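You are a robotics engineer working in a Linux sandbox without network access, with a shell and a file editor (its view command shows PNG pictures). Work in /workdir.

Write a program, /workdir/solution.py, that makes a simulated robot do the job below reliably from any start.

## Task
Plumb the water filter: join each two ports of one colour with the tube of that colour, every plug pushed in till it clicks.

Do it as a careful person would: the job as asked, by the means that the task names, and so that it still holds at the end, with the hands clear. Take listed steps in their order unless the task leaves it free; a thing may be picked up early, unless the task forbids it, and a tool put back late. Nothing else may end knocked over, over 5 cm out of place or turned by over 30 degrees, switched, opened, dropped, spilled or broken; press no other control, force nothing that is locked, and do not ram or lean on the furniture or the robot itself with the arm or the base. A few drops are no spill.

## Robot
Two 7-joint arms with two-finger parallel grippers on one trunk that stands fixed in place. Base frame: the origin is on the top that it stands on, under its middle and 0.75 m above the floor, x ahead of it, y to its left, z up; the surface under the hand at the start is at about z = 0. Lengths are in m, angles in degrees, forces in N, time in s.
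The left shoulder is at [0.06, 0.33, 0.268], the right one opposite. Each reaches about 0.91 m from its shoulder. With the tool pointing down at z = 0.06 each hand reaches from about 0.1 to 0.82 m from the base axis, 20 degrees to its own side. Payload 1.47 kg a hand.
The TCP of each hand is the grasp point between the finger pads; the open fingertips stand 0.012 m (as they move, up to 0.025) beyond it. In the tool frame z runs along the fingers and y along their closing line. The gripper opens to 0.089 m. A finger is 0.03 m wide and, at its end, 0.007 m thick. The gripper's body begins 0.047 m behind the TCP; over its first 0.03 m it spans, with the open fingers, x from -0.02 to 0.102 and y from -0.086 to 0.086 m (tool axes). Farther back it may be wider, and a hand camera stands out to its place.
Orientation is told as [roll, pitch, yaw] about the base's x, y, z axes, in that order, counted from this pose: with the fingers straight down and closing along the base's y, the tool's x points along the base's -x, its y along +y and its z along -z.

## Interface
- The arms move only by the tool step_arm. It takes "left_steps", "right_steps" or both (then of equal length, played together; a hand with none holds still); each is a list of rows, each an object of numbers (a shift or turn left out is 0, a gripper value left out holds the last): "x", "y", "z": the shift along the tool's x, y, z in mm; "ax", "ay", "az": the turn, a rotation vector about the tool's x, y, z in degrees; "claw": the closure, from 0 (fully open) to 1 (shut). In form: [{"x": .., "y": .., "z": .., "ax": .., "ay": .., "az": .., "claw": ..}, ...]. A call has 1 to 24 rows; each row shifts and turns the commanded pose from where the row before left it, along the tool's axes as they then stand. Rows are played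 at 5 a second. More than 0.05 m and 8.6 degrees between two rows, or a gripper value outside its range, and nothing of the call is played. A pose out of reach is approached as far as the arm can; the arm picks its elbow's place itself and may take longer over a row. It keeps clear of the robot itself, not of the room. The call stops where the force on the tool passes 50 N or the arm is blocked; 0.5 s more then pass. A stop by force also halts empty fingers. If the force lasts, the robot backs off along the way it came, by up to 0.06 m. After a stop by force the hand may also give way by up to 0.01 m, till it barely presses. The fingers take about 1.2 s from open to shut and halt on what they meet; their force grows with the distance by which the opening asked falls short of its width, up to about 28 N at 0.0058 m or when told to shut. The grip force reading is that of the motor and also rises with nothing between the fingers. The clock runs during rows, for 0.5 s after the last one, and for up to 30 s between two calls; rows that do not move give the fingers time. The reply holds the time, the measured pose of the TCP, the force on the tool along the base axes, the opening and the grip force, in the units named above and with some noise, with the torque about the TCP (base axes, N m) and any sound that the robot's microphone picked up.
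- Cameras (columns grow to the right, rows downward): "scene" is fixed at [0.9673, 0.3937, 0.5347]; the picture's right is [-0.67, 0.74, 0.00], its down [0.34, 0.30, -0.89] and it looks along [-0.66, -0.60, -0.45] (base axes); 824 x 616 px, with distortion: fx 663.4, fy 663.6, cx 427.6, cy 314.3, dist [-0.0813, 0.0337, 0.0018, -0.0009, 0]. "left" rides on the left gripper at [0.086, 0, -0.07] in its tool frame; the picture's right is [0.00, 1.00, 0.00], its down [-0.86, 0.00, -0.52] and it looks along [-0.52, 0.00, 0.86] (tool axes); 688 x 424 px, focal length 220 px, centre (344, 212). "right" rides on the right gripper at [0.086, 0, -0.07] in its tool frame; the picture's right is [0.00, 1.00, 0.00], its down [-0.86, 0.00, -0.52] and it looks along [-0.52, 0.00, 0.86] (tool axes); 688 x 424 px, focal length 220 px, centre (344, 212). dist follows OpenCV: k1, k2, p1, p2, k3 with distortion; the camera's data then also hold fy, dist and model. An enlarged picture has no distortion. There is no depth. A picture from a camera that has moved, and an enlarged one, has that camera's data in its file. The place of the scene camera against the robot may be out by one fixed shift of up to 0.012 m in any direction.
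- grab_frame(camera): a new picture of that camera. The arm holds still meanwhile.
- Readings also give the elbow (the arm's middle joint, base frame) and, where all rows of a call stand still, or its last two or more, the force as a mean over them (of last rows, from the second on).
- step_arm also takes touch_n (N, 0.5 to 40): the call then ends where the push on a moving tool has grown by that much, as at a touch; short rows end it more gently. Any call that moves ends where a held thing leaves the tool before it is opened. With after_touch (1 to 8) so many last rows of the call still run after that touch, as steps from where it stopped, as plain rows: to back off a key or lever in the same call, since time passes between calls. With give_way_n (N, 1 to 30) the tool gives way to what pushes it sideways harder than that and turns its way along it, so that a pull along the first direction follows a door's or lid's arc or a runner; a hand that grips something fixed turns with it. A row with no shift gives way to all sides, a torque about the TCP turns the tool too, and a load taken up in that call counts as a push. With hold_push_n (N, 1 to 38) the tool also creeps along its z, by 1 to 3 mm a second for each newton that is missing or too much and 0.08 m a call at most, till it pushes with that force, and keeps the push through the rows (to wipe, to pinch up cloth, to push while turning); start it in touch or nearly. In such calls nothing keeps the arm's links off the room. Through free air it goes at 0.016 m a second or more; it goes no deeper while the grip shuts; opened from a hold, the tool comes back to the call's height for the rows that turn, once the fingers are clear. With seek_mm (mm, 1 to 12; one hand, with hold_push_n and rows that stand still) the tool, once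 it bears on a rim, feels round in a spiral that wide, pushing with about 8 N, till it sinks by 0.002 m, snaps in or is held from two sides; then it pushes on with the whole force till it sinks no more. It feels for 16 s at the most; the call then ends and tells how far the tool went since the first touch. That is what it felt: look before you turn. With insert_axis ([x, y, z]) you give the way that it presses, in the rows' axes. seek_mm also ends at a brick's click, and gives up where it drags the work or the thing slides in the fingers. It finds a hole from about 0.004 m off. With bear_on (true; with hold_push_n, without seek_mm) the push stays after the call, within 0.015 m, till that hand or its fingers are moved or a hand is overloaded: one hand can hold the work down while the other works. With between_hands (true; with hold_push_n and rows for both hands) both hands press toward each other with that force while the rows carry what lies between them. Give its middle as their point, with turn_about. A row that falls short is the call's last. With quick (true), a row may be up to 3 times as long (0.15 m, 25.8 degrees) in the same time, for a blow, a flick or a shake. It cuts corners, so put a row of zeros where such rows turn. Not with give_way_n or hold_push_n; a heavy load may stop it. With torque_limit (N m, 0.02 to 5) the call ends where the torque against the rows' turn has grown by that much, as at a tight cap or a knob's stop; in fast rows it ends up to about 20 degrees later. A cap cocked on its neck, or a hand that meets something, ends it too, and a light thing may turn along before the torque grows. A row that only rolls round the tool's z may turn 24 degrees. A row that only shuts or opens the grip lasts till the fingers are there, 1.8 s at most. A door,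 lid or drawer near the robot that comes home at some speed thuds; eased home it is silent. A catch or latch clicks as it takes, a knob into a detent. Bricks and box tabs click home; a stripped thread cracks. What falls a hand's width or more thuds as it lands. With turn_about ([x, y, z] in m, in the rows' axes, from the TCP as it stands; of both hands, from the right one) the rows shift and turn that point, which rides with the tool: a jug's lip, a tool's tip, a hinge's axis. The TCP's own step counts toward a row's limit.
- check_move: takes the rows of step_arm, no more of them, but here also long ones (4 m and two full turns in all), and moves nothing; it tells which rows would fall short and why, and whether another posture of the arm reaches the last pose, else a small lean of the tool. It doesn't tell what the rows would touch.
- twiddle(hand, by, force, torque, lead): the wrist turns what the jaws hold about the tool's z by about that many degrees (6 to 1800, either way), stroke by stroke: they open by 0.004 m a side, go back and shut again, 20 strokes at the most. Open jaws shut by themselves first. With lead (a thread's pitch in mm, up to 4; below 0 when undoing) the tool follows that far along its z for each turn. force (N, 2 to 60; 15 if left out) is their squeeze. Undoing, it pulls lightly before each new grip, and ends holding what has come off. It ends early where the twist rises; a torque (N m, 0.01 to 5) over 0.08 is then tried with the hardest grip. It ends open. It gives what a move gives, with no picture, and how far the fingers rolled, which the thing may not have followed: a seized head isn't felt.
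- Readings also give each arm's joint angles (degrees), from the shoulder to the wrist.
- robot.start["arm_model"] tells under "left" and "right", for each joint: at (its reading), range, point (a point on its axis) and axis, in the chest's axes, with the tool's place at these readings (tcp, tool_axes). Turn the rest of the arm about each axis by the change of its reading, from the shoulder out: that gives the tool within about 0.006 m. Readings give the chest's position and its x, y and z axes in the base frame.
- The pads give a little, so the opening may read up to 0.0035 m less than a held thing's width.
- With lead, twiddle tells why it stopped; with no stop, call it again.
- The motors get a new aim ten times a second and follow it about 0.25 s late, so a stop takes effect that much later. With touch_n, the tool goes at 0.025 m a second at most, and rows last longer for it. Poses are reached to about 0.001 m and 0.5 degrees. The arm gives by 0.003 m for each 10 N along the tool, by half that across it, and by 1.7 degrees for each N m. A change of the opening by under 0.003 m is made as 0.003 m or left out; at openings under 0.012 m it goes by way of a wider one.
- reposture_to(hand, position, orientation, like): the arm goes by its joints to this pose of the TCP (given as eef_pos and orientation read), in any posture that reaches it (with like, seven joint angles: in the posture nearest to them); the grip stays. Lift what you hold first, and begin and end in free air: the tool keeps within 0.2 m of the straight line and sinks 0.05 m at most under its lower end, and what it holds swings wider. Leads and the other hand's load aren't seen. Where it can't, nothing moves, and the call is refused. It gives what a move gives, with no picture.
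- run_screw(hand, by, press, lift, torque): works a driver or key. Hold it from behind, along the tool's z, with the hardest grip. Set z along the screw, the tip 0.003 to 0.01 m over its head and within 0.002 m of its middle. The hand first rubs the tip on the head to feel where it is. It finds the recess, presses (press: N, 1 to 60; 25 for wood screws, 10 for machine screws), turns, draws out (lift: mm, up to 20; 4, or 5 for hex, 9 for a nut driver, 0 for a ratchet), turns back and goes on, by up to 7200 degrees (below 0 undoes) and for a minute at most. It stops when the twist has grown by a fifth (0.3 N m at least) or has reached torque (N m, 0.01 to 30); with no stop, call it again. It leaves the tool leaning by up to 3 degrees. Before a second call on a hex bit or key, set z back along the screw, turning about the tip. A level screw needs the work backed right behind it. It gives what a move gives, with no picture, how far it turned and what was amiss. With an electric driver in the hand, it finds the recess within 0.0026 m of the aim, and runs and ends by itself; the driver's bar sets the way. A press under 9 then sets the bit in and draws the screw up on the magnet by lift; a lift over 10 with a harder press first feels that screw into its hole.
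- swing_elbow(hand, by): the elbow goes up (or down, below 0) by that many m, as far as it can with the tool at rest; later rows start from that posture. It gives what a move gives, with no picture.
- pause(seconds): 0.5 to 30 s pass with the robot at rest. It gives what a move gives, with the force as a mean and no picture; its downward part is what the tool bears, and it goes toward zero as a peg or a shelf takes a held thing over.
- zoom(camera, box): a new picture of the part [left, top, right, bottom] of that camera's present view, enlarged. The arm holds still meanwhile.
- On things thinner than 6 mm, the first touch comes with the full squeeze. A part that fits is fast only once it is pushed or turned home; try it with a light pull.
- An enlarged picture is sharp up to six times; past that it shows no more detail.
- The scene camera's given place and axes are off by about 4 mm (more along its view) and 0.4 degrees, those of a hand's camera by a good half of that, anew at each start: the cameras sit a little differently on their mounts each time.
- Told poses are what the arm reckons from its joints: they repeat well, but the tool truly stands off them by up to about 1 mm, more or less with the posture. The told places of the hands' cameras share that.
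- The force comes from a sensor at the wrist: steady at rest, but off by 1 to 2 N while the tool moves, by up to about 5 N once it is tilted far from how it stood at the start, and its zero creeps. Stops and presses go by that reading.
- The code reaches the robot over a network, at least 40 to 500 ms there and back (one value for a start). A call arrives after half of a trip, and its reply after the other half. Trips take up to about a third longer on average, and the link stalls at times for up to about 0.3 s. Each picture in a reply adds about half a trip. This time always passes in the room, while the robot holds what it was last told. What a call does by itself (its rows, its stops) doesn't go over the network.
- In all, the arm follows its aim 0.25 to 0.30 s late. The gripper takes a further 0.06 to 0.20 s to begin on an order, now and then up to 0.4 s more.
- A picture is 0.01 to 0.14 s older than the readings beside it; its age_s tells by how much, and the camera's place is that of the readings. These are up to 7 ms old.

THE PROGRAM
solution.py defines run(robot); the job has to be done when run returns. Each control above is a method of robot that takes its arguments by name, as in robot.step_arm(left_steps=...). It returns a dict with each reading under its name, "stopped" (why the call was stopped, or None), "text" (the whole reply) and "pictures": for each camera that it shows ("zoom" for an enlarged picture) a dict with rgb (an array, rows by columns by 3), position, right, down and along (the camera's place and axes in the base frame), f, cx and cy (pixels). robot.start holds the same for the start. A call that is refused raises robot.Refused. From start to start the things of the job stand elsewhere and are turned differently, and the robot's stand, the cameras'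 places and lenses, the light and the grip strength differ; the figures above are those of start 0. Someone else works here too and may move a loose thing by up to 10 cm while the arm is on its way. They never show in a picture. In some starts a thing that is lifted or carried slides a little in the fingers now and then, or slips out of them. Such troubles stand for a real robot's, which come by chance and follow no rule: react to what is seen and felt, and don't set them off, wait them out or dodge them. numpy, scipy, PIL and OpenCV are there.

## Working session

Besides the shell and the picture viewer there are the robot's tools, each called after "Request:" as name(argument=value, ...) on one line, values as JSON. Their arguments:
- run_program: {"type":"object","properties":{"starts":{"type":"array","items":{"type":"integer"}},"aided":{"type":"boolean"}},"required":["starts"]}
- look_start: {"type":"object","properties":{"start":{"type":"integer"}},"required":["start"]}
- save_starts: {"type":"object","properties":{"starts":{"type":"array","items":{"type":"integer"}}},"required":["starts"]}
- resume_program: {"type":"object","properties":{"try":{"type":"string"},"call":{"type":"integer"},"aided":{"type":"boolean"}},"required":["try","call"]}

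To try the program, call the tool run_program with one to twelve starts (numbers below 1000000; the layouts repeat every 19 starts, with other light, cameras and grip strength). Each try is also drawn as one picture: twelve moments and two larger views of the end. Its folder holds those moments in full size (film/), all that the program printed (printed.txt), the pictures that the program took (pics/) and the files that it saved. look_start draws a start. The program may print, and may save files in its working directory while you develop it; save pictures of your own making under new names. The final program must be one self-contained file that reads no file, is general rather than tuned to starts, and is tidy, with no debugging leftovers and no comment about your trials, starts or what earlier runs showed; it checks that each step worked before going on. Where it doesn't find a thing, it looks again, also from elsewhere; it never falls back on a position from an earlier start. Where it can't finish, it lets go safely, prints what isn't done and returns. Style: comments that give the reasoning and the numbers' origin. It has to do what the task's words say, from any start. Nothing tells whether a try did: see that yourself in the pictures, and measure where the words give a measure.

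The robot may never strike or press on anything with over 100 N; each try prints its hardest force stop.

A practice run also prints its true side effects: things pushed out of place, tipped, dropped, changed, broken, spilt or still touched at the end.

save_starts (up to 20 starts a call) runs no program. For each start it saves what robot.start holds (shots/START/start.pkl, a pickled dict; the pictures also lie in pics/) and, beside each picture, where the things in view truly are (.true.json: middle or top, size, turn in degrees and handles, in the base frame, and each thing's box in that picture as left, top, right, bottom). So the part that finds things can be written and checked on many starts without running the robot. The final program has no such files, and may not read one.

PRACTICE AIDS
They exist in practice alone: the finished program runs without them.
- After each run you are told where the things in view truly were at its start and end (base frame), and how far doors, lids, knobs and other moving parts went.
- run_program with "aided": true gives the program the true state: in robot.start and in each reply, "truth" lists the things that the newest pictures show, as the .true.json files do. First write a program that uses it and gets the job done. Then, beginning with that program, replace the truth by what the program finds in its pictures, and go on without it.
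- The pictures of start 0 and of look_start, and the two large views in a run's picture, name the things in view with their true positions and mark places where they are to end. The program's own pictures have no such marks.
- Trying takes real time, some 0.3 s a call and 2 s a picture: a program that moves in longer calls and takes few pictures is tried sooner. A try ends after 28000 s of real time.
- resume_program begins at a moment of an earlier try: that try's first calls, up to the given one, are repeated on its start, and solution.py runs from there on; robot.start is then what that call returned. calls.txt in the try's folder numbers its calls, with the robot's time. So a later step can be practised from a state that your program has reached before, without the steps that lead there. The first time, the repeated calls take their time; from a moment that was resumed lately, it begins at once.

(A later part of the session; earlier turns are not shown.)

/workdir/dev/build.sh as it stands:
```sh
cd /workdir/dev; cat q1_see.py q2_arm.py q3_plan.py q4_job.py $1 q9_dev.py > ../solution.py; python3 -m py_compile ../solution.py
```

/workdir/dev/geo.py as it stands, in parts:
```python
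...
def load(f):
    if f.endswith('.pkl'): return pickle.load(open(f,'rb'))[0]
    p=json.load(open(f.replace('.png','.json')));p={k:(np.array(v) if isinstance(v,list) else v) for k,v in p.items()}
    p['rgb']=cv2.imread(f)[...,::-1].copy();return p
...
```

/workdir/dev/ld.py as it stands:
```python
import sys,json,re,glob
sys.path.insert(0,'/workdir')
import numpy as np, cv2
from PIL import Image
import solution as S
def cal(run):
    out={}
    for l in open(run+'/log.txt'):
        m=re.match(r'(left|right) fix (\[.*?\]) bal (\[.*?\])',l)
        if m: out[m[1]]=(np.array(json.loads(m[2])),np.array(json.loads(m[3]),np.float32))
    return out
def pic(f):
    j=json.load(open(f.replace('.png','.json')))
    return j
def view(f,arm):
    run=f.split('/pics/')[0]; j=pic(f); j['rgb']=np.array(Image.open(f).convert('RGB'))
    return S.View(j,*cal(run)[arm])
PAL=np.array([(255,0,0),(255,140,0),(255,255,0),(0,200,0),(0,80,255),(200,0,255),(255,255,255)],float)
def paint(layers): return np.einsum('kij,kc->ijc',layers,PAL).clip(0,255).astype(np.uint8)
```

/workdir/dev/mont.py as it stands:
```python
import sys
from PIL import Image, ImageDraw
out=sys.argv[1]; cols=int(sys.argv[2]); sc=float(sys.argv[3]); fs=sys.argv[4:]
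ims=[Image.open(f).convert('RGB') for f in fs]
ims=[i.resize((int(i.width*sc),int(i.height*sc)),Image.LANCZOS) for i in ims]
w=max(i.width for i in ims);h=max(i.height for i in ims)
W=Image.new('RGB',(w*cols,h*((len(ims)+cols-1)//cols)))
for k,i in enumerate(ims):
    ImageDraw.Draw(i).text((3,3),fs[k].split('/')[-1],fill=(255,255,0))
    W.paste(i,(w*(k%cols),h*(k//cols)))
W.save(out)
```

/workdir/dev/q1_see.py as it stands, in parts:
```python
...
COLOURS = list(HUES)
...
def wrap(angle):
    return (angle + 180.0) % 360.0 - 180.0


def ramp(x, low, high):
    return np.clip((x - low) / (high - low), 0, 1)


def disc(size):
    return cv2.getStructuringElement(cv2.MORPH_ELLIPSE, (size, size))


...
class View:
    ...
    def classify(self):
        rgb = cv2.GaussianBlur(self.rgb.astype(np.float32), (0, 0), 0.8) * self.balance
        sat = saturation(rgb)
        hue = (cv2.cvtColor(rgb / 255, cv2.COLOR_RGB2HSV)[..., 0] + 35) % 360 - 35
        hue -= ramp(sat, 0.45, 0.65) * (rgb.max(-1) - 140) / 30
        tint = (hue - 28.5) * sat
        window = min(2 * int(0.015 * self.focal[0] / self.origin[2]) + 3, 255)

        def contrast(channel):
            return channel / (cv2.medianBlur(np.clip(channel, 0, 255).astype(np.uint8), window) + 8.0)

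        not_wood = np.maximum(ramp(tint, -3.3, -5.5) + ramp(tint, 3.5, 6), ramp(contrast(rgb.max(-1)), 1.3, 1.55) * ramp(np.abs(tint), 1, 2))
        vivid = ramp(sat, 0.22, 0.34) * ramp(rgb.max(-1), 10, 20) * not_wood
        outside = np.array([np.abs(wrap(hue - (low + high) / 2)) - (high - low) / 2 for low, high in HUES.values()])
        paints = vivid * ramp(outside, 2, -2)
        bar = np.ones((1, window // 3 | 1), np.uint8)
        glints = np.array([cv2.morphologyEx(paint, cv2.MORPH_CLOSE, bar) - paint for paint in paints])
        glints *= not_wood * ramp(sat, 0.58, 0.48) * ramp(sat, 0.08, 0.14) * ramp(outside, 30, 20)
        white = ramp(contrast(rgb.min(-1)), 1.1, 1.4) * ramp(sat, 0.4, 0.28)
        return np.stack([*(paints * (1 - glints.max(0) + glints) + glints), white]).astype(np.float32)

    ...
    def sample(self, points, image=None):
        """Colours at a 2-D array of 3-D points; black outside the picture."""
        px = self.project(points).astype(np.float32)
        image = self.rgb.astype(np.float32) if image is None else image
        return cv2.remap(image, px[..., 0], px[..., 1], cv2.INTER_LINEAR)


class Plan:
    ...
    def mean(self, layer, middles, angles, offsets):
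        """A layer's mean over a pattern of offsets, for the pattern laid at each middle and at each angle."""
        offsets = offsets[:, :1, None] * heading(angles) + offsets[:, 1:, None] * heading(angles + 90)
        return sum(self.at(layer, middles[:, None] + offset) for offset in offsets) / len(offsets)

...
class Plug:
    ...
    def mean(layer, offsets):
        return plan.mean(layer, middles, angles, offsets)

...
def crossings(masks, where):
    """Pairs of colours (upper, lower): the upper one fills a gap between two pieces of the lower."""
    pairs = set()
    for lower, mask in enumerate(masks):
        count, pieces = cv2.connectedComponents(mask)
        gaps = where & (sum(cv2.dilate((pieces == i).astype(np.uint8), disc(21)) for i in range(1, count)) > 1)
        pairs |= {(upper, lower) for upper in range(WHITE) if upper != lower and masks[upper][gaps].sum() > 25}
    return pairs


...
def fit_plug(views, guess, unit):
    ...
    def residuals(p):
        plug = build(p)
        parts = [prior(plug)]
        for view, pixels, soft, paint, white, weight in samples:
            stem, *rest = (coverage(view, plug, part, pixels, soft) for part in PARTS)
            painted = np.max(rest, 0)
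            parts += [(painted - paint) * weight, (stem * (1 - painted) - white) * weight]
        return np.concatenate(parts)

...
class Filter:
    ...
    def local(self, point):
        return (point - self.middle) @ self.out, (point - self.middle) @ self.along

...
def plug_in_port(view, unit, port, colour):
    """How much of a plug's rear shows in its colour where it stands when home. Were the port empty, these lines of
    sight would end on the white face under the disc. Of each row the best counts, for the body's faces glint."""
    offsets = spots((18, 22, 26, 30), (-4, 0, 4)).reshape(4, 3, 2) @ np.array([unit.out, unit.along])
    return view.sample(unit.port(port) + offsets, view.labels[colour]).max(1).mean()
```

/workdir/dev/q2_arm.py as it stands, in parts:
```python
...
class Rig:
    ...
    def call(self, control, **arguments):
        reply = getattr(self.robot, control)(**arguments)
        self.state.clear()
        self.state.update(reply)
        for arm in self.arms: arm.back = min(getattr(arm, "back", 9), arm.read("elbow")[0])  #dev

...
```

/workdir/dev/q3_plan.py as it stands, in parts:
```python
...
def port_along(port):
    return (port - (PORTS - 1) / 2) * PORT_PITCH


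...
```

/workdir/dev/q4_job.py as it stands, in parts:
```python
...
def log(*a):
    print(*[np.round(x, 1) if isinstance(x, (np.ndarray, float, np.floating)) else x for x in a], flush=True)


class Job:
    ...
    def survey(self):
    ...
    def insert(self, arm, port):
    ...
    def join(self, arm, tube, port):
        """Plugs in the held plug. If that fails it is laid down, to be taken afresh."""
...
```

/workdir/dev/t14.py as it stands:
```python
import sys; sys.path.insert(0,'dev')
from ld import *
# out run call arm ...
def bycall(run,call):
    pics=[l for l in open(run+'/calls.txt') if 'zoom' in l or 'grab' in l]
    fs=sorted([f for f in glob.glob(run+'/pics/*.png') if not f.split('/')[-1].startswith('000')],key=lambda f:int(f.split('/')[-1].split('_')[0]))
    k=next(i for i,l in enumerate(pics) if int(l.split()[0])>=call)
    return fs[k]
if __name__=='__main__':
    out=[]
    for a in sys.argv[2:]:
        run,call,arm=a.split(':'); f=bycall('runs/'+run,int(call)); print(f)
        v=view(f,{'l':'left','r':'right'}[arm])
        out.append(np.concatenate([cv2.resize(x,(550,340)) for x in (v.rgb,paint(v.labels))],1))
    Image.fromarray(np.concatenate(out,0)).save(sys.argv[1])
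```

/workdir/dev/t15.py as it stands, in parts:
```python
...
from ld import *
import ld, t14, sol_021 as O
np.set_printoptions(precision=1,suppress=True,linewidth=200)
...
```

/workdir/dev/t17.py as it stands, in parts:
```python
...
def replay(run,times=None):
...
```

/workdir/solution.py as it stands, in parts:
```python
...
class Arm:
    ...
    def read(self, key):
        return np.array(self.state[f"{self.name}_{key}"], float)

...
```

```bash
cd /workdir && python3 - <<'EOF'
import sys; sys.path.insert(0,'dev')
from t14 import *
def pics(run,a,b):
    L=[int(l.split()[0]) for l in open(run+'/calls.txt') if 'zoom' in l or 'grab' in l]
    return [(c,bycall(run,c)) for c in L if a<c<=b]
print(pics('runs/022_start62',491,544))
EOF
grep -n "^t=\|>> g" runs/022_start70/log.txt | grep -B1 -A1 ">> g"
```

```text
[(495, 'runs/022_start62/pics/546_zoom.png'), (497, 'runs/022_start62/pics/548_zoom.png'), (507, 'runs/022_start62/pics/559_right.png'), (514, 'runs/022_start62/pics/566_right.png'), (515, 'runs/022_start62/pics/567_zoom.png'), (540, 'runs/022_start62/pics/593_zoom.png'), (541, 'runs/022_start62/pics/594_zoom.png'), (543, 'runs/022_start62/pics/596_zoom.png'), (544, 'runs/022_start62/pics/597_zoom.png')]
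247:t=931 call 511 survey
252:>> g d118 s-352 a5 q0.99 right cost -0.36 to 3
268:t=1025 call 563 survey
273:>> g d31 s-62 a-15 q0.98 left cost -0.07 to 7
286:t=1089 call 605 survey
```

```bash
cd /workdir && python3 - <<'EOF'
import sys,os; sys.path.insert(0,'dev')
from t14 import *
def pics(run,a,b):
    L=[int(l.split()[0]) for l in open(run+'/calls.txt') if 'zoom' in l or 'grab' in l]
    return [bycall(run,c) for c in L if a<c<=b]
A=pics('runs/022_start62',491,544); B=pics('runs/022_start70',511,563)
os.system('python3 dev/mont.py /tmp/m131.png 3 0.75 '+' '.join([A[2],A[3],A[6],B[2],B[3],B[6]]))
EOF
```

```text
(no output)
```

View /tmp/m131.png

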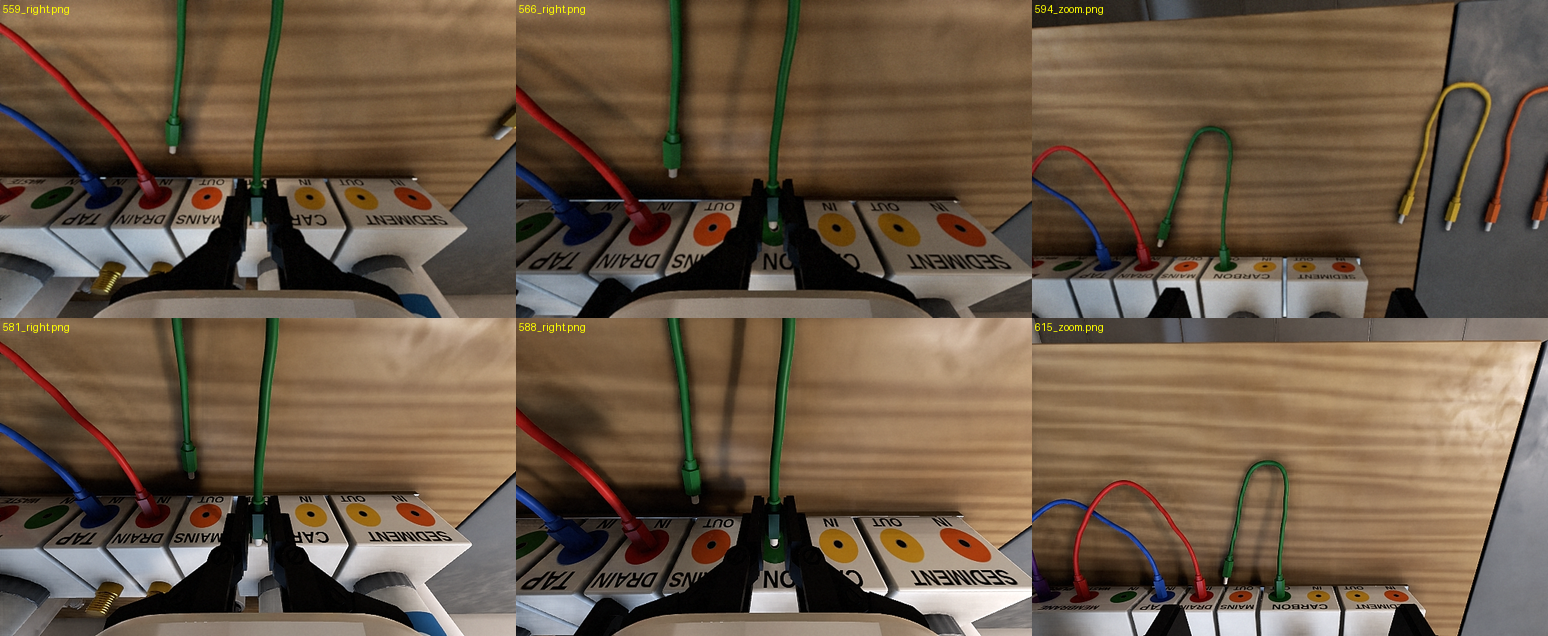

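```bash
cd /workdir && ls -t dev/*.py | head -20; cat dev/x1.py; cat dev/e5.py | head -40; cat dev/t17.py
```

```text
dev/t19.py
dev/t18.py
dev/t17.py
dev/q4_job.py
dev/q1_see.py
dev/q3_plan.py
dev/t16.py
dev/t15.py
dev/t14.py
dev/t13.py
dev/sol_021.py
dev/t12.py
dev/t11.py
dev/q2_arm.py
dev/x1.py
dev/sol_018.py
dev/t10.py
dev/seq.py
dev/t9.py
dev/t8.py
def run(robot):
    job = Job(robot); job.prepare()
    for k in range(2):
        job.survey()
        for a in job.arms:
            robot.swing_elbow(hand=a.name, by=-0.15); job.rig.call("pause", seconds=0.5); job.rig.adopt_measured_poses()
            log("swung", a.read("joint angles"), a.read("elbow")*1000)
            break
    job.survey()
    t = min(job.tubes, key=lambda t: -min([p.clutter for p in t.plugs], default=0))
    job.next_tube()
    for k in range(2):
        t = job.tubes[t.colour]
        try: log(job.uncross(t))
        except (Retry, Blocked) as e: log("!!", e)
        job.withdraw(); job.survey(); job.next_tube()
def extra(b): return [l for l in b.last['text'].split('\n') if not l.startswith(('left','right','chest','clock'))]
def run(robot):
    b=Bot(robot)
    a=-5.3;R=dirR(a,10)
    p=np.array([0.3285,-0.093,0.0559])+np.array([0,-0.0052,0.0070])
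    b.call('step_arm',right_steps=b.rows(*b.pose('right'),p,R))
    b.show('right')
    b.pic('right',[286,230,401,301]);tru(b,'green plug')
    d=R.T@(-u(a));tot=0
    for i in range(20):
        st=2.0 if i>0 else 6;tot+=st
        b.call('step_arm',right_steps=[dict(x=float(d[0]*st),y=float(d[1]*st),z=float(d[2]*st)),{},{}]);b.show('right')
        print(tot,extra(b),b.last['right_mean force'],b.last['right_torque'])
        if i in(1,4): b.pic('right',[286,230,401,301]);tru(b,'green plug')
        if b.last['right_mean force'][0]>28: break
    b.pic('right',[286,230,401,301]);b.pic('left',[258,130,430,236]);tru(b,'green plug')
    for i in range(8):
        st=-3
        b.call('step_arm',right_steps=[dict(x=float(d[0]*st),y=float(d[1]*st),z=float(d[2]*st)),{},{}]);b.show('right')
        print(extra(b),b.last['right_mean force'],b.last['right_torque'])
        if b.last['right_mean force'][0]<-8: break
    b.call('step_arm',right_steps=[dict(claw=claw(.025))]);b.show('right')
    p,_=b.pose('right')
    b.move('right',p+Z*0.06+u(a)*0.03,R,step=0.02)
    b.pic('right');b.pic('left',[258,130,430,236]);tru(b,'green')
# replays surveys offline: run t...
import sys; sys.path.insert(0,'dev')
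from ld import *
import t14, types
np.set_printoptions(precision=1,suppress=True,linewidth=200)
def replay(run,times=None):
    joined=set()
    for l in open(run+'/log.txt'):
        m=re.match(r'   filter \[(.*?)\] (\S+) \[\d+, \d+\]',l)
        if m: x=[float(t) for t in m[1].split()]; u=(x[0]/1000,x[1]/1000,float(m[2]))
        m=re.match(r'   HOME (\d+)',l)
        if m: joined.add(int(m[1]))
        m=re.match(r't=(\d+) call (\d+)',l)
        if m and (times is None or int(m[1]) in times):
            zs=[int(c.split()[0]) for c in open(run+'/calls.txt') if 'zoom' in c and int(c.split()[0])<=int(m[2])][-4:]
            vs=[view(t14.bycall(run,c),a) for c,a in zip(zs,('left','right')*2)]
            job=S.Job.__new__(S.Job); job.filter=S.Filter(*u); job.tubes=[]; job.joined=set(joined); job.checked=set(); job.unsure=set()
            job.colours=np.array(['roygbp'.index(c) for c in 'oyygorbgrpbp']); job.arms=[]; job.state={'clock':int(m[1])}; job.robot=None
            job.look_down=lambda a: vs[:2] if a<0.2 else vs[2:]
            yield job,vs
if __name__=='__main__':
    for job,vs in replay(sys.argv[1],list(map(int,sys.argv[2:]))):
        job.survey()
        print([(S.COLOURS[t.colour][0],t.free_end()*1000) for t in job.tubes if t.open])
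```

```bash
cd /workdir && cp solution.py dev/sol_022.py && python3 - <<'EOF'
p='dev/q1_see.py'; s=open(p).read()
old=s[s.index("        not_wood = np.maximum"):s.index("        outside = np.array([np.abs(wrap(hue")]
new='''        light = contrast(rgb.max(-1))
        not_wood = np.maximum(ramp(tint, -3.3, -5.5) + ramp(tint, 3.5, 6), ramp(light, 1.3, 1.55) * ramp(np.abs(tint), 1, 2))
        not_wood *= 1 - ramp(light, 0.75, 0.55) * ramp(sat, 0.48, 0.38)
        vivid = ramp(sat, 0.22, 0.34) * ramp(rgb.max(-1), 10, 20) * not_wood
'''
s=s.replace(old,new); open(p,'w').write(s)
EOF
sh dev/build.sh; sed -i 's/import ld, t14, sol_021 as O/import ld, t14, sol_022 as O/' dev/t15.py; python3 dev/t14.py /tmp/m132.png 022_start65:207:l 022_start65:209:l 022_start65:202:l; (python3 dev/t15.py runs/022_start65 runs/022_start5* runs/022_start6[2367] > /tmp/o1.txt 2>&1 &  python3 dev/t15.py runs/022_start68 runs/022_start7* runs/021_start49 runs/021_start46 > /tmp/o2.txt 2>&1; wait); cat /tmp/o1.txt /tmp/o2.txt
```

```text
runs/022_start65/pics/245_zoom.png
runs/022_start65/pics/247_zoom.png
runs/022_start65/pics/239_zoom.png
   65 203 b (array([416.4, 141.4,  16.9]), -21, 1, np.float64(0.91)) (array([411.2, 144.3,  11. ]), -16, 2, np.float64(0.94))
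   65 224 b (array([418. , 136.4,  17.5]), -20, 0, np.float64(0.91)) (array([411.1, 140.2,  10.6]), -15, 2, np.float64(0.94))
   65 244 b (array([413.6, 116.7,  16.1]), 28, -5, np.float64(0.9)) (array([409.5, 113.2,  10.3]), 24, -6, np.float64(0.9))
   65 266 b (array([414.4, 129.5,  18. ]), -20, -1, np.float64(0.91)) (array([408.6, 132.7,  11.9]), -15, 1, np.float64(0.93))
   65 286 b (array([413.5, 116.3,  16.1]), 30, -4, np.float64(0.88)) (array([410.1, 113.2,  10.8]), 27, -7, np.float64(0.9))
runs/022_start65 8 [0.931, 0.943, 5.443] [0.88, 0.9, 0.01]
runs/022_start57 14 [0.96, 0.957, 0.297] [0.93, 0.93, 0.0]
runs/022_start59 16 [0.952, 0.946, 0.262] [0.78, 0.75, 0.0]
runs/022_start62 13 [0.967, 0.965, 0.172] [0.94, 0.94, 0.01]
runs/022_start63 16 [0.965, 0.963, 0.276] [0.93, 0.93, 0.01]
runs/022_start66 14 [0.964, 0.963, 0.176] [0.93, 0.93, 0.0]
runs/022_start67 14 [0.96, 0.958, 0.219] [0.92, 0.92, 0.01]
runs/022_start68 15 [0.965, 0.963, 0.11] [0.95, 0.95, 0.0]
   70 258 b (array([ 351.4, -433.9,    8.3]), 9, 0, np.float64(0.96)) (array([ 350.4, -434.3,    7.2]), 8, 1, np.float64(0.95))
runs/022_start70 17 [0.953, 0.952, 0.317] [0.92, 0.92, 0.0]
   73 778 p (array([529.2, 399.2,  20.5]), -58, -5, np.float64(0.89)) (array([528.6, 400. ,  19.4]), -59, -6, np.float64(0.87))
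runs/022_start73 16 [0.952, 0.95, 0.269] [0.89, 0.87, 0.0]
runs/022_start74 14 [0.952, 0.951, 0.088] [0.92, 0.92, 0.0]
runs/022_start75 18 [0.95, 0.948, 0.324] [0.91, 0.91, 0.01]
runs/021_start49 19 [0.938, 0.932, 0.217] [0.74, 0.73, 0.02]
runs/021_start46 7 [0.963, 0.957, 0.214] [0.94, 0.94, 0.01]
```

View /tmp/m132.png

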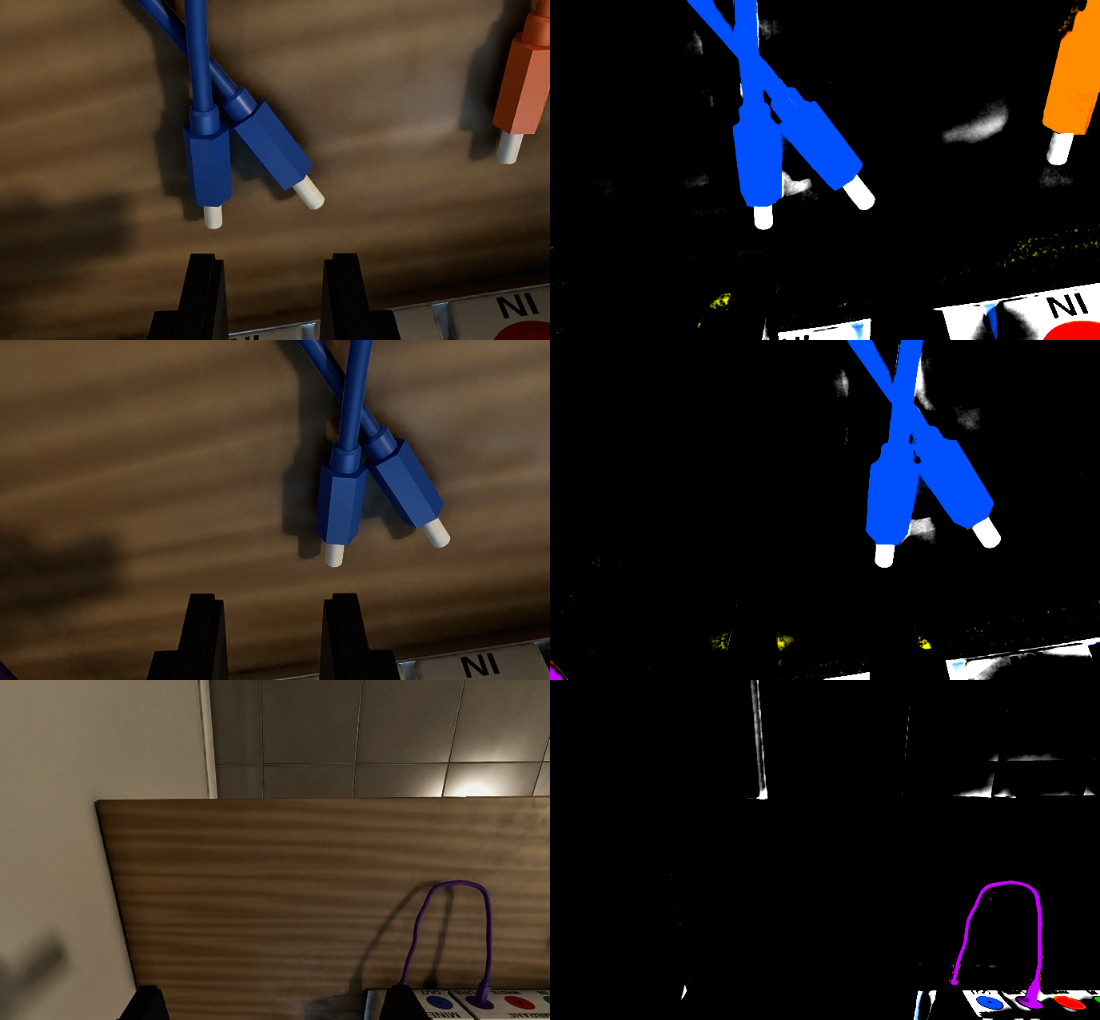

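```bash
cd /workdir && cp solution.py dev/sol_tmp.py && sed -i 's/(stem \* (1 - painted) - white) \* weight\]/(stem * (1 - painted) - white) * weight * 2]/' dev/q1_see.py && sh dev/build.sh && sed -i 's/sol_022 as O/sol_tmp as O/' dev/t15.py && (python3 dev/t15.py runs/022_start65 runs/022_start5* runs/022_start6[2367] > /tmp/o1.txt 2>&1 &  python3 dev/t15.py runs/022_start68 runs/022_start7* runs/021_start49 runs/021_start46 > /tmp/o2.txt 2>&1; wait); cat /tmp/o1.txt /tmp/o2.txt
```

```text
runs/022_start65 8 [0.943, 0.943, 0.412] [0.9, 0.9, 0.13]
runs/022_start57 14 [0.957, 0.957, 0.204] [0.93, 0.93, 0.08]
runs/022_start59 16 [0.946, 0.946, 0.254] [0.75, 0.75, 0.05]
runs/022_start62 13 [0.965, 0.965, 0.129] [0.94, 0.94, 0.03]
   63 64 p (array([431.4, 396.4,   9.5]), -43, -5, np.float64(0.94)) (array([430.4, 397.2,   8.2]), -43, -4, np.float64(0.94))
runs/022_start63 16 [0.963, 0.963, 0.302] [0.93, 0.93, 0.05]
runs/022_start66 14 [0.963, 0.963, 0.258] [0.93, 0.93, 0.04]
runs/022_start67 14 [0.958, 0.958, 0.219] [0.92, 0.92, 0.05]
runs/022_start68 15 [0.963, 0.963, 0.15] [0.95, 0.95, 0.05]
   70 230 o (array([398.8,  71.9,   9.8]), 45, -5, np.float64(0.92)) (array([398.1,  71.2,   9. ]), 45, -4, np.float64(0.92))
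runs/022_start70 17 [0.952, 0.952, 0.373] [0.92, 0.92, 0.1]
runs/022_start73 16 [0.95, 0.95, 0.247] [0.87, 0.87, 0.01]
runs/022_start74 14 [0.951, 0.951, 0.187] [0.92, 0.92, 0.04]
runs/022_start75 18 [0.948, 0.948, 0.358] [0.91, 0.91, 0.06]
runs/021_start49 19 [0.932, 0.932, 0.259] [0.73, 0.73, 0.04]
runs/021_start46 7 [0.957, 0.957, 0.144] [0.94, 0.94, 0.1]
```

```bash
cd /workdir && sed -i 's/(stem \* (1 - painted) - white) \* weight \* 2\]/(stem * (1 - painted) - white) * weight]/' dev/q1_see.py && sh dev/build.sh && cat > dev/t20.py <<'EOF'
# survey regression: logged lines vs the present code
import sys,io,contextlib; sys.path.insert(0,'dev')
from t17 import *
def parse(lines):
    o={}
    for l in lines:
        m=re.match(r'\s+([a-z]+) (\d+) under (\w*) \|',l)
        if m: o[m[1]]=(int(m[2]),m[3],sorted([tuple(map(float,x)) for x in re.findall(r' d(\S+) s(\S+) a(\S+) q(\S+) c(\S+)/(\S+)',l)],key=lambda x:x[1]))
    return o
for run in sys.argv[1:]:
    T=open(run+'/log.txt').read(); R=[];Q=[]
    for job,vs in replay(run):
        t=job.state['clock']; old=parse(T.split(f't={t} call')[1].split('\n')[1:7])
        b=io.StringIO()
        with contextlib.redirect_stdout(b): job.survey()
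        new=parse(b.getvalue().split('\n'))
        for c in old:
            if c not in new: continue
            a,n=old[c],new[c]; R.append(n[0]/max(a[0],1))
            if len(a[2])==len(n[2]): Q+=[(y[3]-x[3],y[4]-x[4]) for x,y in zip(a[2],n[2])]
            if len(a[2])>len(n[2]) or R[-1]<.75 or a[1]!=n[1] or any(abs(x[4]-y[4])>.1 or abs(x[3]-y[3])>.08 for x,y in zip(a[2],n[2]) if len(a[2])==len(n[2])): print('  ',t,c,a,'->',n)
    print(run,'cells',np.round([np.min(R),np.mean(R)],2).tolist(),'dq,dc',np.round(np.mean(Q,0),3).tolist(),flush=True)
EOF
sed -i "s/m=re.match(r'   HOME (\\\\d+)',l)/m=re.match(r'(?:   HOME|>> recheck) (\\\\d+)',l)/" dev/t17.py; grep -n HOME dev/t17.py; (timeout 550 python3 dev/t20.py runs/022_start65 runs/022_start73 runs/022_start59 > /tmp/o1.txt 2>&1 &  timeout 550 python3 dev/t20.py runs/021_start49 runs/022_start70 > /tmp/o2.txt 2>&1; wait); cut -c1-260 /tmp/o1.txt /tmp/o2.txt
```

```text
11:        m=re.match(r'(?:   HOME|>> recheck) (\d+)',l)
   303 blue (853, '', [(92.0, 48.0, 20.0, 0.91, 0.41, 0.0), (92.0, 70.0, -15.0, 0.93, 0.42, 0.0)]) -> (801, '', [(92.0, 48.0, 20.0, 0.93, 0.3, 0.0), (92.0, 70.0, -15.0, 0.95, 0.38, 0.0)])
runs/022_start65 cells [0.88, 0.96] dq,dc [-0.001, -0.01]
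   64 green (742, 'r', [(77.0, -382.0, 5.0, 0.98, 0.0, 0.0), (70.0, -327.0, 5.0, 0.98, 0.0, 0.0)]) -> (689, '', [(77.0, -381.0, 5.0, 0.96, 0.0, 0.0), (70.0, -327.0, 5.0, 0.97, 0.0, 0.0)])
   131 green (757, 'r', [(78.0, -381.0, 5.0, 0.97, 0.0, 0.0), (69.0, -328.0, 5.0, 0.97, 0.0, 0.0)]) -> (700, '', [(78.0, -381.0, 5.0, 0.94, 0.0, 0.0), (69.0, -328.0, 5.0, 0.96, 0.0, 0.0)])
   803 purple (574, '', [(259.0, 279.0, -37.0, 0.92, 0.34, 0.02), (268.0, 286.0, -67.0, 0.92, 0.3, 0.2)]) -> (541, '', [(271.0, 270.0, -67.0, 0.94, 0.1, 0.14), (261.0, 279.0, -37.0, 0.92, 0.27, 0.0)])
runs/022_start73 cells [0.91, 0.97] dq,dc [-0.0, -0.006]
runs/022_start59 cells [0.92, 0.99] dq,dc [-0.004, -0.001]
   66 green (628, 'r', [(207.0, -315.0, 12.0, 0.99, 0.0, 0.0), (195.0, -233.0, 2.0, 0.98, 0.0, 0.0)]) -> (509, '', [(208.0, -314.0, 12.0, 0.98, 0.0, 0.0), (195.0, -232.0, 2.0, 0.96, 0.0, 0.0)])
   66 purple (733, '', [(101.0, 347.0, -23.0, 0.99, 0.0, 0.01), (125.0, 402.0, -23.0, 0.9, 0.0, 0.0)]) -> (686, '', [(100.0, 347.0, -23.0, 0.98, 0.0, 0.0), (123.0, 402.0, -23.0, 0.99, 0.0, 0.0)])
   532 purple (723, '', [(100.0, 348.0, -23.0, 0.99, 0.03, 0.0), (126.0, 403.0, -23.0, 0.9, 0.0, 0.0)]) -> (676, '', [(99.0, 348.0, -23.0, 0.98, 0.0, 0.0), (123.0, 404.0, -23.0, 0.99, 0.0, 0.0)])
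   608 purple (709, '', [(100.0, 347.0, -23.0, 0.98, 0.04, 0.01), (123.0, 402.0, -23.0, 0.89, 0.0, 0.0)]) -> (665, '', [(100.0, 348.0, -23.0, 0.98, 0.0, 0.0), (122.0, 403.0, -23.0, 0.98, 0.0, 0.0)])
   1181 purple (720, '', [(101.0, 348.0, -23.0, 0.99, 0.06, 0.0), (124.0, 403.0, -23.0, 0.9, 0.01, 0.0)]) -> (667, '', [(100.0, 348.0, -23.0, 0.98, 0.0, 0.0), (122.0, 403.0, -23.0, 0.99, 0.0, 0.0)])
runs/021_start49 cells [0.81, 0.95] dq,dc [-0.001, -0.008]
   280 blue (635, 'o', [(116.0, 78.0, -19.0, 0.97, 0.0, 0.0), (125.0, 114.0, -9.0, 0.98, 0.0, 0.0)]) -> (603, '', [(116.0, 78.0, -19.0, 0.96, 0.0, 0.0), (125.0, 114.0, -9.0, 0.98, 0.0, 0.0)])
runs/022_start70 cells [0.9, 0.97] dq,dc [-0.003, -0.003]
```

```bash
cd /workdir && cat > dev/t21.py <<'EOF'
import sys,io,contextlib; sys.path.insert(0,'dev')
from t17 import *
import sol_022 as O
def cr(size):
    def crossings(masks, where):
        pairs = set()
        for lower, mask in enumerate(masks):
            count, pieces = cv2.connectedComponents(mask)
            gaps = where & (sum(cv2.dilate((pieces == i).astype(np.uint8), S.disc(size)) for i in range(1, count)) > 1)
            pairs |= {(upper, lower) for upper in range(6) if upper != lower and masks[upper][gaps].sum() > 25}
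        return pairs
    return crossings
S.find_plugs=lambda *a: []
for run in sys.argv[1:]:
    T=open(run+'/log.txt').read()
    for job,vs in replay(run):
        t=job.state['clock']
        res=[' '.join(f"{m[0][0]}<{m[1]}" for m in re.findall(r'\s+([a-z]+) \d+ under (\w+) \|','\n'.join(T.split(f't={t} call')[1].split('\n')[1:7])))]
        for size in (21,25):
            S.crossings=cr(size); job.tubes=[]
            with contextlib.redirect_stdout(io.StringIO()): job.survey()
            res.append(' '.join(f"{S.COLOURS[u.colour][0]}<"+''.join(S.COLOURS[x.colour][0] for x in u.under) for u in job.tubes if u.under))
        print(run[-2:],int(run[-2:])%19,' | '.join(res),flush=True); break
EOF
(python3 dev/t21.py runs/022* > /tmp/o1.txt 2>&1 & python3 dev/t21.py runs/021* > /tmp/o2.txt 2>&1; wait); cat /tmp/o1.txt /tmp/o2.txt
```

```text
57 0 g<r | g<r | g<r
59 2 r<g o<b | r<g o<b | r<g o<b
62 5  |  | 
63 6  |  | 
65 8 o<r | o<r | o<r
66 9  |  | 
67 10 b<y | b<y | b<y
68 11  |  | 
70 13 o<b b<o | o<b b<o | o<b b<o
73 16 r<g o<b g<r b<o | r<g o<b b<o | r<g o<b g<r b<o
74 17  |  | 
75 18 r<o | r<o | r<o
38 0 g<r | g<r | g<r
41 3 o<r | o<r | r<o o<r
43 5  |  | 
44 6  |  | 
46 8 o<r | o<r | o<r
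48 10 b<y | b<y | b<y
49 11 g<r |  | 
51 13 o<b | o<b | o<b
52 14  |  | 
54 16 r<g o<b g<r b<o | r<g o<b b<o | r<g o<b g<r b<o
55 17  |  | 
56 18  |  | 
```

```bash
cd /workdir && sed -i 's/disc(21)) for i in range(1, count)/disc(23)) for i in range(1, count)/' dev/q1_see.py && cat > dev/t22.py <<'EOF'
# crops of part-way and home plugs in survey views, rectified on the plane of the stem's top
import sys,pickle; sys.path.insert(0,'dev')
from t17 import *
out=[]
for run in sorted(glob.glob('runs/022*')):
    T=open(run+'/log.txt').read()
    parts={}
    for m in re.finditer(r'FAILED (part|deaf)\n(?:.*\n)*?t=(\d+) call.*\n(?:.*\n)*?>> recheck (\d+)',T): parts[int(m[2])]=(m[1],int(m[3]))
    last=int(re.findall(r't=(\d+) call',T)[-1])
    for job,vs in replay(run,list(parts)+[last]):
        t=job.state['clock']; u=job.filter
        for port in ([parts[t][1]] if t in parts else sorted(job.joined)):
            v=min(vs,key=lambda v:abs(u.local(v.origin)[1]-S.port_along(port)))
            a,b=np.meshgrid(np.arange(-20,40,.5)/1000,np.arange(-20,20,.5)/1000,indexing='ij')
            pts=u.port(port)+a[...,None]*u.out+b[...,None]*u.along+S.UP*.003
            out.append((run[-2:],port,parts[t][0] if t in parts else 'home',job.colours[port],v.sample(pts)*v.balance,v.sample(pts,v.labels[job.colours[port]]),u.local(v.origin)[1]-S.port_along(port)))
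pickle.dump(out,open('/tmp/parts.pkl','wb'))
def row(items): 
    ims=[cv2.putText(np.ascontiguousarray(x[4].clip(0,255).astype(np.uint8)),f"{x[0]}:{x[1]}",(0,10),0,.4,(255,255,0)) for x in items]
    ims+=[ims[0]*0]*(18-len(ims)); return np.concatenate(ims,1)
P=[x for x in out if x[2]=='part']; H=[x for x in out if x[2]!='part'][::2]
Image.fromarray(np.concatenate([row(P[i:i+18]) for i in range(0,len(P),18)]+[row(H[i:i+18]) for i in range(0,min(len(H),72),18)],0)).save('/tmp/m133.png'); print(len(P),len(H))
EOF
python3 dev/t22.py
```

```text
33 70
```

View /tmp/m133.png

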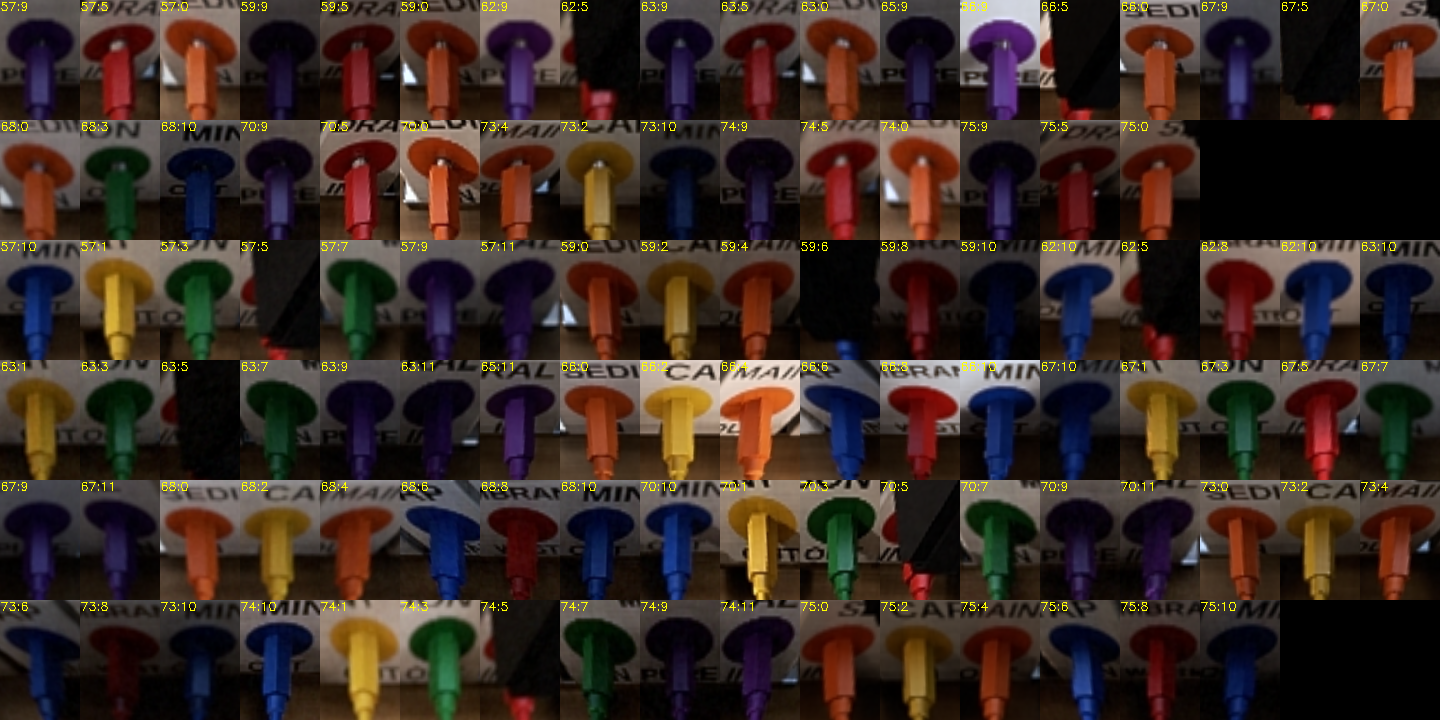

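```bash
cd /workdir && cat > dev/t23.py <<'EOF'
import sys,pickle,os; sys.path.insert(0,'dev')
from t17 import *
if not os.path.exists('/tmp/parts2.pkl'):
  out=[]
  for run in sorted(glob.glob('runs/022*')):
    T=open(run+'/log.txt').read()
    parts={}
    for m in re.finditer(r'FAILED (part|deaf)\n(?:.*\n)*?t=(\d+) call.*\n(?:.*\n)*?>> recheck (\d+)',T): parts[int(m[2])]=(m[1],int(m[3]))
    for job,vs in replay(run):
        t=job.state['clock']; u=job.filter
        for port in sorted(job.joined|({parts[t][1]} if t in parts else set())):
            a,b=np.meshgrid(np.arange(-10,30,1)/1000,np.arange(-10,11,1)/1000,indexing='ij')
            pts=u.port(port)+a[...,None]*u.out+b[...,None]*u.along+S.UP*.003
            out.append((run[-2:],t,port,parts[t][0] if t in parts and port==parts[t][1] else 'home',[(v.sample(pts)*v.balance,u.local(v.origin)[1]-S.port_along(port),S.plug_in_port(v,u,port,job.colours[port]),v.sample(pts,v.labels[job.colours[port]])) for v in vs]))
  pickle.dump(out,open('/tmp/parts2.pkl','wb'))
out=pickle.load(open('/tmp/parts2.pkl','rb'))
def score(im):
    im=cv2.GaussianBlur(im,(0,0),1.0); s=(im.max(-1)-im.min(-1))/(im.max(-1)+1)
    return s[9:16,8:13].min()/(np.median(s[4:9,5:16])+1e-3), np.median(s[4:9,5:16])
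R=[]
for run,t,port,kind,vs in out:
    sc=[score(v[0]) for v in vs]
    ok=[s[0] for s,v in zip(sc,vs) if v[2]>.5 and abs(v[1])<.2 and v[3][4:9,5:16].mean()>.7]
    R.append((kind=='part',max(ok) if ok else -1,run,t,port,[round(float(x),2) for x in ok]))
print('part',sorted(round(float(r[1]),2) for r in R if r[0]))
H=sorted(r[1:] for r in R if not r[0]); print(len(H),'unseen',sum(h[0]<0 for h in H)); 
for h in [h for h in H if h[0]>=0][:14]: print(h)
print([h[1:4] for h in H if h[0]<0][:30])
EOF
python3 dev/t23.py
```

```text
part [-1.0, -1.0, -1.0, -1.0, -1.0, -1.0, -1.0, -1.0, -1.0, -1.0, -1.0, 0.19, 0.21, 0.22, 0.23, 0.24, 0.28, 0.29, 0.3, 0.3, 0.3, 0.31, 0.32, 0.34, 0.38, 0.41, 0.42, 0.46, 0.47, 0.59, 0.6, 0.65, 0.79]
1199 unseen 405
(np.float32(0.7168383), '70', 833, 9, [0.72])
(np.float32(0.7678861), '57', 1272, 3, [0.77])
(np.float32(0.76915044), '67', 1335, 3, [0.77])
(np.float32(0.77141815), '57', 1095, 3, [0.77])
(np.float32(0.77148026), '67', 1287, 11, [0.77])
(np.float32(0.77224326), '70', 931, 11, [0.77])
(np.float32(0.776128), '70', 1362, 3, [0.78])
(np.float32(0.7763966), '70', 1300, 3, [0.78])
(np.float32(0.77758664), '70', 889, 11, [0.78])
(np.float32(0.77764326), '70', 1025, 3, [0.78])
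(np.float32(0.7783295), '74', 1067, 3, [0.78])
(np.float32(0.7797784), '70', 1153, 3, [0.78])
(np.float32(0.7815288), '57', 1541, 3, [0.78])
(np.float32(0.78363186), '70', 1089, 11, [0.78])
[('57', 476, 6), ('57', 569, 6), ('57', 643, 6), ('57', 711, 6), ('57', 802, 6), ('57', 914, 5), ('57', 914, 6), ('57', 1025, 5), ('57', 1025, 6), ('57', 1095, 5), ('57', 1095, 6), ('57', 1212, 5), ('57', 1212, 6), ('57', 1272, 5), ('57', 1272, 6), ('57', 1344, 5), ('57', 1344, 6), ('57', 1452, 5), ('57', 1452, 6), ('57', 1541, 5), ('57', 1541, 6), ('59', 257, 9), ('59', 327, 9), ('59', 327, 11), ('59', 385, 9), ('59', 385, 11), ('59', 450, 9), ('59', 450, 11), ('59', 525, 6), ('59', 525, 9)]
```

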